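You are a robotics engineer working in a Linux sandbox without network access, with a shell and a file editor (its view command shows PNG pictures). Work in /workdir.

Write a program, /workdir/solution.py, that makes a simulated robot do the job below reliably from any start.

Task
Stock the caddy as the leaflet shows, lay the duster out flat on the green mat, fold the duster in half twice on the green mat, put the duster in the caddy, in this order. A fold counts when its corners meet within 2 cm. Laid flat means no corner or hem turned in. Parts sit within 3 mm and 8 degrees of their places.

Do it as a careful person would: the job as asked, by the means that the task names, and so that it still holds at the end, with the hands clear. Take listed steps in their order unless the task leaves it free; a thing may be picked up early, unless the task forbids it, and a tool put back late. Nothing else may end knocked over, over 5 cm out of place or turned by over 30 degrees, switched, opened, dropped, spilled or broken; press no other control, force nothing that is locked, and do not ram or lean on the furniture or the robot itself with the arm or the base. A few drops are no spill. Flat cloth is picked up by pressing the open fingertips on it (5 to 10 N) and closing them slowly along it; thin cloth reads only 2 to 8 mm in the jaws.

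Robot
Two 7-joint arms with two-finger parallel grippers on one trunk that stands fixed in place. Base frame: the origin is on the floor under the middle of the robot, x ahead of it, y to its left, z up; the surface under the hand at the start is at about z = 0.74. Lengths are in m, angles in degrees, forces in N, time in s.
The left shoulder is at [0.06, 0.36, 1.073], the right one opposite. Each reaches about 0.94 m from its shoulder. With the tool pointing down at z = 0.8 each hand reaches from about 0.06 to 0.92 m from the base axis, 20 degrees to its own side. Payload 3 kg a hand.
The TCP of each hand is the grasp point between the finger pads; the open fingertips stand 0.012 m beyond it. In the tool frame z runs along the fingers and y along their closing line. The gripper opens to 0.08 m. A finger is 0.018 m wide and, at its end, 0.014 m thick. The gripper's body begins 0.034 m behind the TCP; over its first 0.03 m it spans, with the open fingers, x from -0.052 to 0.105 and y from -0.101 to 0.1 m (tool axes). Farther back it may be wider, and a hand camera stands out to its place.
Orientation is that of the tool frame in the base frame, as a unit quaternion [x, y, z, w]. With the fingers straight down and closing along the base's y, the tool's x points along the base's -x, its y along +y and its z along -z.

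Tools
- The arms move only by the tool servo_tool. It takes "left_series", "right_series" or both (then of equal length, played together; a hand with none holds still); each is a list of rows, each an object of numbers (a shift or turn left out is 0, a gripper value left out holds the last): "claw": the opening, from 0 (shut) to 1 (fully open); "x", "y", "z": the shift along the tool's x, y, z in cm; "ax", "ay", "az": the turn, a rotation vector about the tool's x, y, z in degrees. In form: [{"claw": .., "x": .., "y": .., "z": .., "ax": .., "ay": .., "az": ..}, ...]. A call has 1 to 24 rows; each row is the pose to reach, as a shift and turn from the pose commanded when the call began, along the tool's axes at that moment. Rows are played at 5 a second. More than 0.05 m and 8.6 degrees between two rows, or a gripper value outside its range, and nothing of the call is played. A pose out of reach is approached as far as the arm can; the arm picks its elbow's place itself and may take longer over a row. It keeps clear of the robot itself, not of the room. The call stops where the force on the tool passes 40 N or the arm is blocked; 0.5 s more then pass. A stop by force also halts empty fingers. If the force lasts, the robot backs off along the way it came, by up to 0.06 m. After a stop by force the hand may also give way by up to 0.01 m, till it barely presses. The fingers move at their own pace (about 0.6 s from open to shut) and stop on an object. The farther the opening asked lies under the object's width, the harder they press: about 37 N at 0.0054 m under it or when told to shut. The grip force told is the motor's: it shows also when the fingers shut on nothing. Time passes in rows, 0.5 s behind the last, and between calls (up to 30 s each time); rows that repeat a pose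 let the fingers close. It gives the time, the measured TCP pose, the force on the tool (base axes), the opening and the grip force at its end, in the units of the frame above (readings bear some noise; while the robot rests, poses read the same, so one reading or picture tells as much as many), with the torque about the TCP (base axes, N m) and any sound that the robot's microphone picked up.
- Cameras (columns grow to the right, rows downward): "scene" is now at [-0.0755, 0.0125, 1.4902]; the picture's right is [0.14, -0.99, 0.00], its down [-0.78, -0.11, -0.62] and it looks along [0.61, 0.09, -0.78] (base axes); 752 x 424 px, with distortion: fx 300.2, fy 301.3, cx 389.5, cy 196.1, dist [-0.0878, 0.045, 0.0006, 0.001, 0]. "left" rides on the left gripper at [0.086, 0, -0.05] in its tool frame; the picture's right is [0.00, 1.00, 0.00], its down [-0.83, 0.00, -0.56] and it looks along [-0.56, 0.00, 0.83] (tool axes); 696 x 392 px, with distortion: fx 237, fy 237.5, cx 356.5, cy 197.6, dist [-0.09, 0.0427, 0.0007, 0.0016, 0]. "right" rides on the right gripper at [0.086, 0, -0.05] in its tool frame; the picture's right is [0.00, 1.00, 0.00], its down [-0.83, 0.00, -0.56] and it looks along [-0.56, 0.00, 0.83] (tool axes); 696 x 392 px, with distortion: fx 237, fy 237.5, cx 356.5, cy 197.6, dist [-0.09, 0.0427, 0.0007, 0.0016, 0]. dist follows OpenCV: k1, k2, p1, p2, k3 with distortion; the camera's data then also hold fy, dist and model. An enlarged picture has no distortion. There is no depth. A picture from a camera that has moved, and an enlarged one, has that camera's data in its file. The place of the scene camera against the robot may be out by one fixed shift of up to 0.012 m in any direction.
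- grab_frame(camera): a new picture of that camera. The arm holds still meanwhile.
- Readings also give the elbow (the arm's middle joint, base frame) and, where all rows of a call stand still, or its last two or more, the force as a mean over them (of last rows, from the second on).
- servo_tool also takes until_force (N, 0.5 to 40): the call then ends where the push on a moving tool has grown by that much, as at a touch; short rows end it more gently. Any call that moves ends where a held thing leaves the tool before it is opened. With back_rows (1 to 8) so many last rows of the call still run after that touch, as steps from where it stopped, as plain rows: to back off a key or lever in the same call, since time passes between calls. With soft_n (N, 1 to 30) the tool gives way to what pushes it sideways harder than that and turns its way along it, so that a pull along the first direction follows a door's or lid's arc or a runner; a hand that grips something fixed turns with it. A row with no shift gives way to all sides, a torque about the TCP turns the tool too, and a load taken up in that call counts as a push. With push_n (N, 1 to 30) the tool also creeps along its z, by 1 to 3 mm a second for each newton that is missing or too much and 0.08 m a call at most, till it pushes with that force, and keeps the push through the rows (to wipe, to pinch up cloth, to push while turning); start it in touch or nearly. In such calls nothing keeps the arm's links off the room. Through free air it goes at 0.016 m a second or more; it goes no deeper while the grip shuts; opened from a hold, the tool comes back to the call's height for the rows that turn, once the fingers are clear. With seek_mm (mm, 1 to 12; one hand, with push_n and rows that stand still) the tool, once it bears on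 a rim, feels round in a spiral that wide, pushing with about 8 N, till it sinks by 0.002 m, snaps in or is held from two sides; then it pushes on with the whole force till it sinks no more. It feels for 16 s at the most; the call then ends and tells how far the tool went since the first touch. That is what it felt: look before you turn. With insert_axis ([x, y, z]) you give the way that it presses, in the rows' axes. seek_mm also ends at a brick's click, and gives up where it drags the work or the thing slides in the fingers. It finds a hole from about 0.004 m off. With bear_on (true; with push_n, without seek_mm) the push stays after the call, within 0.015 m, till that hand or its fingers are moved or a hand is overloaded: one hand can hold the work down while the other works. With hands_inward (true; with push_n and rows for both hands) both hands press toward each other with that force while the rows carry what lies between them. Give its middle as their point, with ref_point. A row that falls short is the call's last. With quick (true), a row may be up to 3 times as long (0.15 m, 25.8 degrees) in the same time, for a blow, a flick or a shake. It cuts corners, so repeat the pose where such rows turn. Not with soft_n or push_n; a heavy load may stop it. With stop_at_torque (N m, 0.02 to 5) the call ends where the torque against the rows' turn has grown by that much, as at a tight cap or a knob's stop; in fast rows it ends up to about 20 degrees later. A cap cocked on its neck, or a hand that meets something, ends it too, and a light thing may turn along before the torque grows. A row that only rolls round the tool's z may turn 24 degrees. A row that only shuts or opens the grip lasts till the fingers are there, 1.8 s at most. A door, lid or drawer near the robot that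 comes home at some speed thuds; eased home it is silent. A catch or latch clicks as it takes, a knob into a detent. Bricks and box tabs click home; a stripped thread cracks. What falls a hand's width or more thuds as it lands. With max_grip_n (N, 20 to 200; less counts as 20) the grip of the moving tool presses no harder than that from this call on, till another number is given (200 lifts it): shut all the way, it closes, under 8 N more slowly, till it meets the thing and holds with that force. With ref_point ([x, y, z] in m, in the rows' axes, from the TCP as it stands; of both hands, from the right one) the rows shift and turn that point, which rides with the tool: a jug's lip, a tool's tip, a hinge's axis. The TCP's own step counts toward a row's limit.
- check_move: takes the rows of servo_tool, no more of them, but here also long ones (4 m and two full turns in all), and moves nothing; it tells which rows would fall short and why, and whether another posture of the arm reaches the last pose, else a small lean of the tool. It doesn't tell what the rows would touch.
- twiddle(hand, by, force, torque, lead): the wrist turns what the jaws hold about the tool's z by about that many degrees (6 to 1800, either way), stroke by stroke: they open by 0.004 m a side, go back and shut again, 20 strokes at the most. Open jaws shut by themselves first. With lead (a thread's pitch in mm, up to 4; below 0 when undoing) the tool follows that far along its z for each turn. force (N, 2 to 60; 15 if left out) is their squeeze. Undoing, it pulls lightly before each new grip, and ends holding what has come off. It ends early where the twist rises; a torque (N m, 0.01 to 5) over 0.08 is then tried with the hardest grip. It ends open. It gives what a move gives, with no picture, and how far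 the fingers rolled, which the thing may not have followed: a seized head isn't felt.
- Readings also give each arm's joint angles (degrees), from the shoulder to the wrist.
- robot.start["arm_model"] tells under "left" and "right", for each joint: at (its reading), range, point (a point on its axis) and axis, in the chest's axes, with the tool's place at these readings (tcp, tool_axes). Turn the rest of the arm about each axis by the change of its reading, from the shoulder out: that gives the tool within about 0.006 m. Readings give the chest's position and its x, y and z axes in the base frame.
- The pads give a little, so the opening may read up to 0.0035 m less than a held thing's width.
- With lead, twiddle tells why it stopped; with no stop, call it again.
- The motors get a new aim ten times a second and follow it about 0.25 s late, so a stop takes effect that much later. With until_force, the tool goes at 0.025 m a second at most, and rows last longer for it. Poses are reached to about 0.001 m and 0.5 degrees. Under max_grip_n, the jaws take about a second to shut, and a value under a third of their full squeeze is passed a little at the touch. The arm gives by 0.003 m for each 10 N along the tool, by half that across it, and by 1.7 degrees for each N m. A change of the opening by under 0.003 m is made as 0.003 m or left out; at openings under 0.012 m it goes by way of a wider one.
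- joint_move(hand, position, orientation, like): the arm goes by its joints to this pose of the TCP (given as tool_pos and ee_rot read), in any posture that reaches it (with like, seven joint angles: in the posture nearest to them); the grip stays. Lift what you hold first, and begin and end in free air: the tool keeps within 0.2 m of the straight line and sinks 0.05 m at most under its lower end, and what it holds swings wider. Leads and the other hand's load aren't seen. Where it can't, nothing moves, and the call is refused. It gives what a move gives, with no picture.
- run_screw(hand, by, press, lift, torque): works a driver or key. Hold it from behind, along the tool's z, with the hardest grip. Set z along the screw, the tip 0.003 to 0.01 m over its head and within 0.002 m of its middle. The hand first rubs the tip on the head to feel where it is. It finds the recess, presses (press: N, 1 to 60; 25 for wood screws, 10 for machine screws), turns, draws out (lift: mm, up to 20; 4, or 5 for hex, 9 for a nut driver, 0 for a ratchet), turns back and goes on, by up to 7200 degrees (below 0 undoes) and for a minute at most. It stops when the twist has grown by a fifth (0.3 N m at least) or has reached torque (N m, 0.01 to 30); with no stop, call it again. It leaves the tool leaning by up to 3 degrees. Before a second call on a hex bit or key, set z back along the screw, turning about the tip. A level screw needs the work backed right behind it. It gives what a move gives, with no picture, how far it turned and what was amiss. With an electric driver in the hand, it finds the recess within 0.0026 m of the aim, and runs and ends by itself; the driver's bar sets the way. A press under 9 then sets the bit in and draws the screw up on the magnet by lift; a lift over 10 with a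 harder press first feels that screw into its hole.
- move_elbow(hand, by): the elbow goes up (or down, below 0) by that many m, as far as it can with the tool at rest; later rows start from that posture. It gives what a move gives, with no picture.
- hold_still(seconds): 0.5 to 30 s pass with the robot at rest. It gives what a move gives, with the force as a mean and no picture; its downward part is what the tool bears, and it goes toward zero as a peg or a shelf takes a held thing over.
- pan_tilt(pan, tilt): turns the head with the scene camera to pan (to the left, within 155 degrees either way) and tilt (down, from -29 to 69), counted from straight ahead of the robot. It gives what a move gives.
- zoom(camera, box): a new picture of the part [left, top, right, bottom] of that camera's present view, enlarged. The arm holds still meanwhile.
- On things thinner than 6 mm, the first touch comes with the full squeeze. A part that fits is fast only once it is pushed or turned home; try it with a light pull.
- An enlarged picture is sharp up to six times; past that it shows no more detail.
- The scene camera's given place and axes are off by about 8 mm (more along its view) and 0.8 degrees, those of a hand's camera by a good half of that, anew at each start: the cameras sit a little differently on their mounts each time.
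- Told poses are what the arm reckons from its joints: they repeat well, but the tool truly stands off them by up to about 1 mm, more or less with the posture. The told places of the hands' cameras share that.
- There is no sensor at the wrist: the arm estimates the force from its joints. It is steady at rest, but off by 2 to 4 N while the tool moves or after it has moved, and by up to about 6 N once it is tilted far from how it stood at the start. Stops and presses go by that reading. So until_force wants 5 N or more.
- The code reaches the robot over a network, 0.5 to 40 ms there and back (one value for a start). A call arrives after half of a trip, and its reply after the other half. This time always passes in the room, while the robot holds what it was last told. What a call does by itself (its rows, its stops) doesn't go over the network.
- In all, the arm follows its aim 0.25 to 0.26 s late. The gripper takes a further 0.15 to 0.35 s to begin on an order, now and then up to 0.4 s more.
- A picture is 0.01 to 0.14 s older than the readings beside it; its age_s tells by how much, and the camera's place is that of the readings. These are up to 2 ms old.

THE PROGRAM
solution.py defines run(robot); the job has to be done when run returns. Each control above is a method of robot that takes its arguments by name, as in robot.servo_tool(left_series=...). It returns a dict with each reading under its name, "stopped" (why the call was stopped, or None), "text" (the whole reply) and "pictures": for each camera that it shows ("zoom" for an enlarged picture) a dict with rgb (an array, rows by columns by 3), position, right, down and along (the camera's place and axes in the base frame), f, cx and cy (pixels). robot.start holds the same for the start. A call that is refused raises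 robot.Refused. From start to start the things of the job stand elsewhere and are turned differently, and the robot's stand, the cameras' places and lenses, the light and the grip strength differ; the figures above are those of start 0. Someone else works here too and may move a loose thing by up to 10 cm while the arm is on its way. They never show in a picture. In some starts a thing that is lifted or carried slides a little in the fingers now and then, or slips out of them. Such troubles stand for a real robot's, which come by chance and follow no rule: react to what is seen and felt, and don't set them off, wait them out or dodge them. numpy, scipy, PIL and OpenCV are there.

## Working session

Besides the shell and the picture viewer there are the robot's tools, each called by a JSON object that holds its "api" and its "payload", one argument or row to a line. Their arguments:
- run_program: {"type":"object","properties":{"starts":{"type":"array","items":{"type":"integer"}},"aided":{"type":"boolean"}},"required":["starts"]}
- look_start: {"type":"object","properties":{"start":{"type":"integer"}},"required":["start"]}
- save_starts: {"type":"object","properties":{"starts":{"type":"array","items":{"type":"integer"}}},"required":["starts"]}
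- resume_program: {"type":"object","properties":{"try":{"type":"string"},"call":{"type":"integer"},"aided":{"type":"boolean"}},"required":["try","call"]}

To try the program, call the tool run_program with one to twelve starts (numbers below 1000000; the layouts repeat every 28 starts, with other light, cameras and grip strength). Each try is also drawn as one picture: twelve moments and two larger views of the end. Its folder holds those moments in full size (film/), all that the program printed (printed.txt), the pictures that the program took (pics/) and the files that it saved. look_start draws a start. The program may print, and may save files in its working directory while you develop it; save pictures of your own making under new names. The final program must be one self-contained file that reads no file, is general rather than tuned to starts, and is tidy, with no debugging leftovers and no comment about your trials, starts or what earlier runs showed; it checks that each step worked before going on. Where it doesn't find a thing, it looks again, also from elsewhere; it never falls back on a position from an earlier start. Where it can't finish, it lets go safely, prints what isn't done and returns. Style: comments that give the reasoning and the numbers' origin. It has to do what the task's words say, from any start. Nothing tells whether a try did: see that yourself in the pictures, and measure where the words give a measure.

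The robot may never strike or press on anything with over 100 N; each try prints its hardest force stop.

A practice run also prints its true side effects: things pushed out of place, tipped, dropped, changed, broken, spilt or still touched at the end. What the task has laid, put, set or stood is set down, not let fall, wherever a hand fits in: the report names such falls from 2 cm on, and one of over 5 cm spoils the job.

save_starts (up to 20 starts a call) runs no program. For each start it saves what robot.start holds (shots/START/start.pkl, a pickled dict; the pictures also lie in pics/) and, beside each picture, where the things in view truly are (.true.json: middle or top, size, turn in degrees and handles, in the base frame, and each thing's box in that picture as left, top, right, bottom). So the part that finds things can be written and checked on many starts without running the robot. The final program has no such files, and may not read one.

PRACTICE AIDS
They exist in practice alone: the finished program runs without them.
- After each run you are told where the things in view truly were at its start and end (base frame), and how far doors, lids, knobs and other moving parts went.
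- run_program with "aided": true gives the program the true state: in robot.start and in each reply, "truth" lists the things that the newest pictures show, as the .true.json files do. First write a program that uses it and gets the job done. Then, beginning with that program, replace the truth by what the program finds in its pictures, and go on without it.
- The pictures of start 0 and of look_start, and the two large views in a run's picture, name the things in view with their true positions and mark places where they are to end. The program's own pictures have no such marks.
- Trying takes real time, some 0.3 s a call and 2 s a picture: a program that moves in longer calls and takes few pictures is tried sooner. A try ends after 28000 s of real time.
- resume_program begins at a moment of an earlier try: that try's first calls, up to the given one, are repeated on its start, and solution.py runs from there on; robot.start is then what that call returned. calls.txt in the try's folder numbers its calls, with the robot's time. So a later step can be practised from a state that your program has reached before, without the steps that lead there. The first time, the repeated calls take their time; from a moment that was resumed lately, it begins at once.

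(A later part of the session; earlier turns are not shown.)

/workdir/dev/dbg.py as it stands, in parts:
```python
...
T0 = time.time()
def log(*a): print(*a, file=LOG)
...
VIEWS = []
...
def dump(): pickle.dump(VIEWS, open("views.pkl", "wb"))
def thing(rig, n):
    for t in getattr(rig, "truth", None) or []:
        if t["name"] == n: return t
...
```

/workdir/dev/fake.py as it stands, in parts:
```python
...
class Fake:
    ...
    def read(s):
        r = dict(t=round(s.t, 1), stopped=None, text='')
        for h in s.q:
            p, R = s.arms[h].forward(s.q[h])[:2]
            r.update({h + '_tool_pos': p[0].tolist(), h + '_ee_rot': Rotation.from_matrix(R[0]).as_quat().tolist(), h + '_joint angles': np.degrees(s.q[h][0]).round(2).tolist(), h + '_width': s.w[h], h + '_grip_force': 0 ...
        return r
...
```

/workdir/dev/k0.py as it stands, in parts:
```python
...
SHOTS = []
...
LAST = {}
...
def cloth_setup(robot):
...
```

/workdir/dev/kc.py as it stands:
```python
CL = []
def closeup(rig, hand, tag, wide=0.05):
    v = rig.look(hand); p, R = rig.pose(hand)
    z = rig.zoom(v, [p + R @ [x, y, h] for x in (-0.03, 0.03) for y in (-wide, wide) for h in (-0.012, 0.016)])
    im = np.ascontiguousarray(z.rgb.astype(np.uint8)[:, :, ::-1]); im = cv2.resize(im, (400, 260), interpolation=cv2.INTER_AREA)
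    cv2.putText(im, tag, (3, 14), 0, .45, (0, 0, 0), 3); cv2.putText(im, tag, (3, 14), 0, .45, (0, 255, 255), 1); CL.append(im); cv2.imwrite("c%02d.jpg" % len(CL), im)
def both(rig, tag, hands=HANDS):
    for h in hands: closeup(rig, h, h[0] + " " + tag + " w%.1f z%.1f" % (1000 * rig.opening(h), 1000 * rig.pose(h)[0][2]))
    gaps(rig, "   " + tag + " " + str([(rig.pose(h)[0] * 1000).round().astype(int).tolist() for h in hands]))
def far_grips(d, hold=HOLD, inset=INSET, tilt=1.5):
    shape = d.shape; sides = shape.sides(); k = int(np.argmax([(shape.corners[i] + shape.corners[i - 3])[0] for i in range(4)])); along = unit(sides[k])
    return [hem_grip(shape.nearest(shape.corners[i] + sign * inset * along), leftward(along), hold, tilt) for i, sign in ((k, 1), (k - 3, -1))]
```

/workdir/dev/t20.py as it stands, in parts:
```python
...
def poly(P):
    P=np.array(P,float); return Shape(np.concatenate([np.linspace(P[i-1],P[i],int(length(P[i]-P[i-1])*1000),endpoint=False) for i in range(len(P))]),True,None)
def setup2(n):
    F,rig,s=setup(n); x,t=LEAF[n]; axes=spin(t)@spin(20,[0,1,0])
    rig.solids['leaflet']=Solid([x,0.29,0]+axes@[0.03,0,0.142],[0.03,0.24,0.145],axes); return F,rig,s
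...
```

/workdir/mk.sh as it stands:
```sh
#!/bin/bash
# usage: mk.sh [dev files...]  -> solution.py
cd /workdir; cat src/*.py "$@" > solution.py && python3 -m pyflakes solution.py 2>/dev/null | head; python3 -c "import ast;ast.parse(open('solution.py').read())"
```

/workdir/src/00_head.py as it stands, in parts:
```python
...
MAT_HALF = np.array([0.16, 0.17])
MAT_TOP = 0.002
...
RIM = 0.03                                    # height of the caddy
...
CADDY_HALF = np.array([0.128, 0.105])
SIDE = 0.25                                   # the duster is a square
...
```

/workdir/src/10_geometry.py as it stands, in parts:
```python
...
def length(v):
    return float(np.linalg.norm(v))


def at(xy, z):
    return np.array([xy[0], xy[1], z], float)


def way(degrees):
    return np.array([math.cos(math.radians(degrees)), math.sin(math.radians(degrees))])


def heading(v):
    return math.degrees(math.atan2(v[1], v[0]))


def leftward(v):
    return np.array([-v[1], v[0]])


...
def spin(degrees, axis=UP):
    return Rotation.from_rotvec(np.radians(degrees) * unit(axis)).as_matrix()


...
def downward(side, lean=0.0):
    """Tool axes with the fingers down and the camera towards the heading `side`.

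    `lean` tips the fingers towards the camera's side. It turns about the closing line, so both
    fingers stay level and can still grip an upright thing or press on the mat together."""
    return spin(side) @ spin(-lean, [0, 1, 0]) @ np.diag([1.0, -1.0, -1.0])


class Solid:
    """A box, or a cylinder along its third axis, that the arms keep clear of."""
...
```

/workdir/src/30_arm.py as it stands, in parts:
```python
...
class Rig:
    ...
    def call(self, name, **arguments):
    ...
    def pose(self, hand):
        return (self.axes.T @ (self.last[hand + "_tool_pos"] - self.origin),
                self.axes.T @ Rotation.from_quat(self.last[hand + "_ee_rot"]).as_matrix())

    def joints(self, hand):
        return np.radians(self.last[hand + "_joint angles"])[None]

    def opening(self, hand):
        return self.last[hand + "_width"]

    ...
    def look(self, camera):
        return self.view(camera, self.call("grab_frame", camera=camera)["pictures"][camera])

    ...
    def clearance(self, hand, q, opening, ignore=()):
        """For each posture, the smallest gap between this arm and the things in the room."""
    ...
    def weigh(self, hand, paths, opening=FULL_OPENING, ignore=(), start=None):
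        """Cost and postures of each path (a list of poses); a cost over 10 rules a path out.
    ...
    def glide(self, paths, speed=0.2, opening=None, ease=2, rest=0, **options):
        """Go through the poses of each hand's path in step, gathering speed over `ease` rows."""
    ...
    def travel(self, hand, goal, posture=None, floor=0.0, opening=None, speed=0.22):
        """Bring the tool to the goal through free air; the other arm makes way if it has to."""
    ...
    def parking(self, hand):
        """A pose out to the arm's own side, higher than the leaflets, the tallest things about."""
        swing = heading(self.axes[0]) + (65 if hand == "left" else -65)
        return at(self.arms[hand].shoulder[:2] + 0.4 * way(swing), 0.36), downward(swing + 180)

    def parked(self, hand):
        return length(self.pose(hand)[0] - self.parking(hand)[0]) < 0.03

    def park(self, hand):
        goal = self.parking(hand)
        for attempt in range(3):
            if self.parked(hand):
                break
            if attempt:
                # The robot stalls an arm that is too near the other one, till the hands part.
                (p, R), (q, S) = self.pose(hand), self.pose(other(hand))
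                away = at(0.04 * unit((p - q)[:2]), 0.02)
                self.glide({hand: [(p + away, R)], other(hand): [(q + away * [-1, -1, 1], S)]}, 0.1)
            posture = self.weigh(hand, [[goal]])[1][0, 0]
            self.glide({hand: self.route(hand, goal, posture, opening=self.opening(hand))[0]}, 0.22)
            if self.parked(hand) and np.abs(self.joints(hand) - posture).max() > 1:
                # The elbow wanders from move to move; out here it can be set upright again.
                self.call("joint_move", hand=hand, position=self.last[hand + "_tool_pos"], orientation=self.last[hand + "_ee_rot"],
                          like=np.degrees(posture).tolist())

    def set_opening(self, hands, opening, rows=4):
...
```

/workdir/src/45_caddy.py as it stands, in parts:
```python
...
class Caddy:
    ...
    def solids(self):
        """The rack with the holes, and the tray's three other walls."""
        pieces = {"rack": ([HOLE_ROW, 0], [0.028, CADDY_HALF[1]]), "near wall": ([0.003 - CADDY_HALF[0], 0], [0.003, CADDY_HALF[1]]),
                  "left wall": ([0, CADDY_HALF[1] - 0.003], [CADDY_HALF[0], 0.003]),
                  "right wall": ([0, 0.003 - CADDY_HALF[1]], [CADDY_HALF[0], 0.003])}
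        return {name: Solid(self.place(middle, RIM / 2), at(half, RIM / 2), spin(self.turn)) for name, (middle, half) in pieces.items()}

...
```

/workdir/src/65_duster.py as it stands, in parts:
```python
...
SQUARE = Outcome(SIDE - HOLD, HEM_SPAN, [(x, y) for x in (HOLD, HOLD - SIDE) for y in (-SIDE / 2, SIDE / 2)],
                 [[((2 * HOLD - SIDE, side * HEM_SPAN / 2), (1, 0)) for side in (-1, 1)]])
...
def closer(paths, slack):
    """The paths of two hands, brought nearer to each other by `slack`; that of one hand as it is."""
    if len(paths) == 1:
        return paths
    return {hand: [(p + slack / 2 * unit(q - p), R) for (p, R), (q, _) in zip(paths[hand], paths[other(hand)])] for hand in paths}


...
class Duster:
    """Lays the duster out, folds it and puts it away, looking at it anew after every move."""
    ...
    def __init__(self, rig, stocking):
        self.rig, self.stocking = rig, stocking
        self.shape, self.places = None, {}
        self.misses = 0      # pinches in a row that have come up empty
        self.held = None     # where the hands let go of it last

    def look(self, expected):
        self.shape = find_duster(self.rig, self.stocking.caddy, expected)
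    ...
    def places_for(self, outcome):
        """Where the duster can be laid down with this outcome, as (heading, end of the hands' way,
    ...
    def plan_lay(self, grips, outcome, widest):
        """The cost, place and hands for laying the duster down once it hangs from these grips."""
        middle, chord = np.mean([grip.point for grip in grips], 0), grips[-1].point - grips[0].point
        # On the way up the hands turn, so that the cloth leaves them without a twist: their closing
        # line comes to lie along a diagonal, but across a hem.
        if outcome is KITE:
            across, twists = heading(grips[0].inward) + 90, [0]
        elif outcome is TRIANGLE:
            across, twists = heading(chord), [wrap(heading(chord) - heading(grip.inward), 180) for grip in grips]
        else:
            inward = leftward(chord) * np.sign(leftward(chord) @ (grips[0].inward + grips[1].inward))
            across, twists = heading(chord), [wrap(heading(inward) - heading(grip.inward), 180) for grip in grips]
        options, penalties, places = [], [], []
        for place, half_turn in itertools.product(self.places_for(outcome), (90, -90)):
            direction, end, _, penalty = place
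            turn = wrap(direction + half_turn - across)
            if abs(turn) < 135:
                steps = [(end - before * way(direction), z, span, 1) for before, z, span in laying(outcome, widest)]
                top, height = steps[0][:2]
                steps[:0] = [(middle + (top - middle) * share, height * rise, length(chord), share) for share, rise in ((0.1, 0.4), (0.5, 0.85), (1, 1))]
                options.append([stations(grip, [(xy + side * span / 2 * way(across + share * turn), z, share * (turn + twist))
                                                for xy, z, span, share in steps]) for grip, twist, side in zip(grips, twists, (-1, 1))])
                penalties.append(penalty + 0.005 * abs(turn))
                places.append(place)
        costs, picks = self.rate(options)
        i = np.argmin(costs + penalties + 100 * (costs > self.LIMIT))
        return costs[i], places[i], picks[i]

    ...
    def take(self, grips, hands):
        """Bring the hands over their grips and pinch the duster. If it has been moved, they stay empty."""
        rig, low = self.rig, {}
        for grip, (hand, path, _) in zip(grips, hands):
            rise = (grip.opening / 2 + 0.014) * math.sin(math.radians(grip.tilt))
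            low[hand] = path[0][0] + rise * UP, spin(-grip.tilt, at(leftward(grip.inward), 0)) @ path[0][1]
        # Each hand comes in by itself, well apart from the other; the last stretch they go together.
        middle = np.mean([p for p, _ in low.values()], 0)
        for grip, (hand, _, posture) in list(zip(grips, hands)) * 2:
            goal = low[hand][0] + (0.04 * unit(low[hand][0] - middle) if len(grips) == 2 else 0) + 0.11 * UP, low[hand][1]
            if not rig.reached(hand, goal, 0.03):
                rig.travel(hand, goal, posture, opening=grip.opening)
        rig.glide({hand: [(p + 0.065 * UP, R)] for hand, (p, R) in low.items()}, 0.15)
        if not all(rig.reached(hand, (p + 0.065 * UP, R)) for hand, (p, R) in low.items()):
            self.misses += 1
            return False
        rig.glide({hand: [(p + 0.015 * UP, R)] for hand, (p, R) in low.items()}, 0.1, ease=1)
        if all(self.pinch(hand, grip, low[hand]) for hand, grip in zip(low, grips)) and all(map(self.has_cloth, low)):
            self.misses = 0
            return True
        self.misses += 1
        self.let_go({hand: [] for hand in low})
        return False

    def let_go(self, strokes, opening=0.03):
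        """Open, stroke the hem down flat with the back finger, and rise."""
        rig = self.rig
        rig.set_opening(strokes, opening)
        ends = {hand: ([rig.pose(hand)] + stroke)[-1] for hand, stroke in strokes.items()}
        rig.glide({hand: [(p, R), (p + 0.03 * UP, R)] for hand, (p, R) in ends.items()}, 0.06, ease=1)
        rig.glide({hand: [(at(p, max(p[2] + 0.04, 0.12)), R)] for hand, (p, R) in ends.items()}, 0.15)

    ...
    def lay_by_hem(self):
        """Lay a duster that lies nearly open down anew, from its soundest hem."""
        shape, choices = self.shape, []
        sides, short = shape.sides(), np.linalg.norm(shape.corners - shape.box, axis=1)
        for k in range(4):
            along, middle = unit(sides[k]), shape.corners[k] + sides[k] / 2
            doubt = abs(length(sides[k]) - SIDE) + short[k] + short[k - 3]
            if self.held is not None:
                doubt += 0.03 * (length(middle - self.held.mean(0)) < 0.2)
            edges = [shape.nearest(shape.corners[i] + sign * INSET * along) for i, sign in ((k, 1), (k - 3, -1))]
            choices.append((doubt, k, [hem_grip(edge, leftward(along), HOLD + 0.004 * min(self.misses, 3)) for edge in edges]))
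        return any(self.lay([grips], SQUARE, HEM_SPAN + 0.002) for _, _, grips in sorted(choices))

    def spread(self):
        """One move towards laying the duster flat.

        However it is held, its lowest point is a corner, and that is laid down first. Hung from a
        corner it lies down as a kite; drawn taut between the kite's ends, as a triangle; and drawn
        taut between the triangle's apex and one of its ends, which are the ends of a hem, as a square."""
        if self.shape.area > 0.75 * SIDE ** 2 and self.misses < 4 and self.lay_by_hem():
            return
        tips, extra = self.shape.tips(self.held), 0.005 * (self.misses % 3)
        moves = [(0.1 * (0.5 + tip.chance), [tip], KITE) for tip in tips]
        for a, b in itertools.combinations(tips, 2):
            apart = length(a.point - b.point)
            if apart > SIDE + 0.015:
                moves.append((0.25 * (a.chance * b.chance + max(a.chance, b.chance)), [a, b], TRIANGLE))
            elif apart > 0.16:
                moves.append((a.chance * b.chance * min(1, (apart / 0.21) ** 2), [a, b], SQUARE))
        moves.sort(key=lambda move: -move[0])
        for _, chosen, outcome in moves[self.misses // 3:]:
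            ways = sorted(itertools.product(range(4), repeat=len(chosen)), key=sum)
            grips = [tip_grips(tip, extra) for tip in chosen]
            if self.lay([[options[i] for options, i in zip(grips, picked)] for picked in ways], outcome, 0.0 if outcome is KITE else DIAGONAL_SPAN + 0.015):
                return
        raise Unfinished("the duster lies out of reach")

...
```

```bash
cd /workdir && python3 - <<'EOF'
import re
p='src/30_arm.py'; s=open(p).read()
s=s.replace('''        """A pose out to the arm's own side, higher than the leaflets, the tallest things about."""
        swing = heading(self.axes[0]) + (65 if hand == "left" else -65)
        return at(self.arms[hand].shoulder[:2] + 0.4 * way(swing), 0.36), downward(swing + 180)
''','''        """A pose out to the arm's own side, higher than the leaflets, the tallest things about, and
        far enough out for the upper arm to lean forward: upright, the shoulder's joints may swap roles."""
        swing = heading(self.axes[0]) + (60 if hand == "left" else -60)
        return at(self.arms[hand].shoulder[:2] + 0.62 * way(swing), 0.32), downward(swing + 180)
''')
s=s.replace('''            if self.parked(hand) and np.abs(self.joints(hand) - posture).max() > 1:
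                # The elbow wanders from move to move; out here it can be set upright again.
                self.call("joint_move", hand=hand, position=self.last[hand + "_tool_pos"], orientation=self.last[hand + "_ee_rot"],
                          like=np.degrees(posture).tolist())
''','''            self.straighten(hand, 0.6)

    def straighten(self, hand, within):
        """Set the elbow upright again, as the plans have it, if it has wandered and there is room."""
        q = self.joints(hand)
        upright = self.weigh(hand, [[self.pose(hand)]])[1][0]
        between = q + (upright - q) * np.linspace(0, 1, 9)[:, None]
        if np.abs(upright - q).max() > within and self.clearance(hand, between, self.opening(hand)).min() > 0.04:
            self.call("joint_move", hand=hand, position=self.last[hand + "_tool_pos"], orientation=self.last[hand + "_ee_rot"],
                      like=np.degrees(upright[0]).tolist())
''')
open(p,'w').write(s)
p='src/65_duster.py'; s=open(p).read()
s=s.replace('''                rig.travel(hand, goal, posture, opening=grip.opening)
''','''                rig.travel(hand, goal, posture, opening=grip.opening)
                if len(grips) == 2:
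                    rig.straighten(hand, 0.3)
''')
s=s.replace('''        self.held = None     # where the hands let go of it last
''','''        self.held = None     # where the hands let go of it last
        self.rig.solids["tray"] = Solid(stocking.caddy.place([0, 0], RIM / 2), at(CADDY_HALF, RIM / 2), spin(stocking.caddy.turn))
''')
s=s.replace('''            if self.held is not None:
                doubt += 0.03 * (length(middle - self.held.mean(0)) < 0.2)
''','''            if self.held is not None:
                doubt += 0.3 * (SIDE - length(middle - self.held.mean(0)))
''')
open(p,'w').write(s)
EOF
cat > dev/k6.py <<'EOF'
import json, random
def relay(d, P):
    rig = d.rig; K0 = LAST["K"]; grips = far_grips(d, P["hold"], P["inset"]); span = SIDE - 2 * P["inset"]
    out = SQUARE._replace(span=span); low = P["z"]
    global laying
    def laying(outcome, widest):
        hang = outcome.hang
        return [(hang + 0.05, 0.31, widest), (hang + 0.05, hang + 0.03, span), (hang + 0.01, hang, span), (0.045, low + 0.018, span), (0.02, low, span), (0, low, span), (-P["stroke"], low, span)]
    d.places[out.hang] = d.places_for(SQUARE)
    cost, place, hands = d.plan_lay(grips, out, span + 0.002); laying = _laying
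    if cost > 8: return False
    if not d.take(grips, hands): d.look([0, 0]); json.dump(dict(P, miss=1), RES); RES.write("\n"); return True
    w = [rig.opening(h) for h, _, _ in hands]; idx = [int(np.argmin(np.linalg.norm(K0[:, :2] - g.point, axis=1))) for g in grips]
    st = lambda a, b, slack=0: closer({h: path[a:b] for h, path, _ in hands}, slack)
    rig.glide(st(1, 4), 0.15, ease=4, rest=4); rig.glide(st(4, 5), 0.012, ease=1, until_force=5)
    slack = max(0.0, span - length(rig.pose("left")[0] - rig.pose("right")[0]))
    rig.glide(st(5, -1, slack), 0.11, ease=3); d.held = np.array([rig.pose(h)[0][:2] for h, _, _ in hands])
    d.let_go(st(-1, None, slack), P["open"]); s = d.look(place[2]); K = LAST["K"]
    json.dump(dict(P, w=w, idx=idx, K0=K0.tolist(), K=K.tolist(), held=d.held.tolist(), direction=place[0], area=s.area / SIDE ** 2, lies=thing(rig, "duster")["lies_open"], call=rig.n, tile=len(SHOTS), view=len(VIEWS) - 1), RES); RES.write("\n")
    return True
_laying = laying
RES = open("res.jsonl", "w", buffering=1)
def run(robot):
    try:
        rig, s = cloth_setup(robot); d = Duster(rig, s); d.look([0.28, -0.02]); rnd = random.Random(int(rig.origin[0] * 1e7))
        for _ in range(13):
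            if d.shape.area > 0.8 * SIDE ** 2:
                z, stroke, op = rnd.choice([(0.0175, 0.037, 0.03), (0.024, 0.02, 0.04), (0.031, 0.015, 0.05), (0.04, 0.015, 0.05)])
                P = dict(z=z, stroke=stroke, open=op, hold=rnd.choice([0.02, 0.026]), inset=rnd.choice([0.016, 0.024])); log("PARAM", P)
                if relay(d, P): continue
            d.spread()
    except Unfinished as e: log("UNFINISHED", e); print(e)
    finally: dump(); log("real %.0f" % (time.time() - T0))
EOF
python3 - <<'EOF'
p='/workdir/src/65_duster.py'; s=open(p).read()
s=s.replace("        else:\n            inward = leftward(chord)","        else:\n            inward = leftward(chord)")
open(p,'w').write(s)
EOF
./mk.sh dev/dbg.py dev/k0.py dev/kc.py dev/k6.py; cat > dev/t30.py <<'EOF'
exec(open('/workdir/dev/t20.py').read().split("for n in map")[0])
F,rig,s=setup2(0); d=Duster(rig,s); os.chdir('/tmp'); rig.n=0
SQ=np.array([[.125,.125],[-.125,.125],[-.125,-.125],[.125,-.125]]); d.shape=poly(SQ); d.look=lambda e:d.shape; d.has_cloth=lambda h:True
S.LAST.update(im=np.zeros((300,300,3),np.uint8),K=np.c_[SQ,np.zeros(4)]); S.thing=lambda *a:{'lies_open':1}
print(S.relay(d,dict(z=.03,stroke=.015,open=.05,hold=.026,inset=.024)),F.t,F.short[:3])
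EOF
python3 dev/t30.py; cat /workdir/res.jsonl /tmp/res.jsonl 2>/dev/null | cut -c1-300; python3 dev/t20.py 19 | cut -c1-200
```

```text
True 36.799999999999976 []
{"z": 0.03, "stroke": 0.015, "open": 0.05, "hold": 0.026, "inset": 0.024, "w": [0.0, 0.0], "idx": [3, 0], "K0": [[0.125, 0.125, 0.0], [-0.125, 0.125, 0.0], [-0.125, -0.125, 0.0], [0.125, -0.125, 0.0]], "K": [[0.125, 0.125, 0.0], [-0.125, 0.125, 0.0], [-0.125, -0.125, 0.0], [0.125, -0.125, 0.0]], "he
19
   plan 0.33 cost 0.0 (150, [0.0, 0.0], 0.0) [('right', [208.0, -22.0], -108, [-130.0, 75.0])] 2.0s
   plan 0.19 cost 0.0 (60, [0.0, -0.02], 0.2) [('left', [-143.0, 83.0], 63, [-90.0, 133.0]), ('right', [145.0, -84.0], -120, [177.0, -21.0])] 4.0s
   plan 0.23 cost 1.3 (168, [0.0, -0.009], 0.5) [('right', [-40.0, -89.0], 151, [-125.0, -94.0]), ('left', [187.0, -31.0], 85, [-80.0, 119.0])] 4.8s
   plan 0.23 cost 6.0 (168, [0.0, -0.009], 0.5) [('right', [94.0, -141.0], -102, [-125.0, -94.0]), ('left', [139.0, 73.0], 78, [-80.0, 119.0])] 4.2s
  sq True
   fold cost 5.6 [('right', [93.0, -140.0], -102, [-125.0, -94.0]), ('left', [139.0, 73.0], 78, [-80.0, 119.0])]
   fold cost 0.2 [('left', [-37.0, 119.0], -12, [-82.0, -96.0])]
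  t 198.299999999998 []
```

```bash
cd /workdir && python3 - <<'EOF'
p='src/65_duster.py'; s=open(p).read()
s=s.replace('''            rise = (grip.opening / 2 + 0.014) * math.sin(math.radians(grip.tilt))
''','''            rise = (grip.opening / 2 + 0.014) * math.sin(math.radians(grip.tilt))
            if (np.abs(path[0][0][:2]) > MAT_HALF + 0.01).any():
                rise -= MAT_TOP
''')
s=s.replace("moves[self.misses // 3:]","moves[self.misses // 2:]").replace("0.005 * (self.misses % 3)","0.006 * (self.misses % 2)")
open(p,'w').write(s)
EOF
./mk.sh dev/dbg.py dev/k0.py dev/kc.py dev/k6.py; python3 dev/t30.py
```

```text
True 36.799999999999976 []
```

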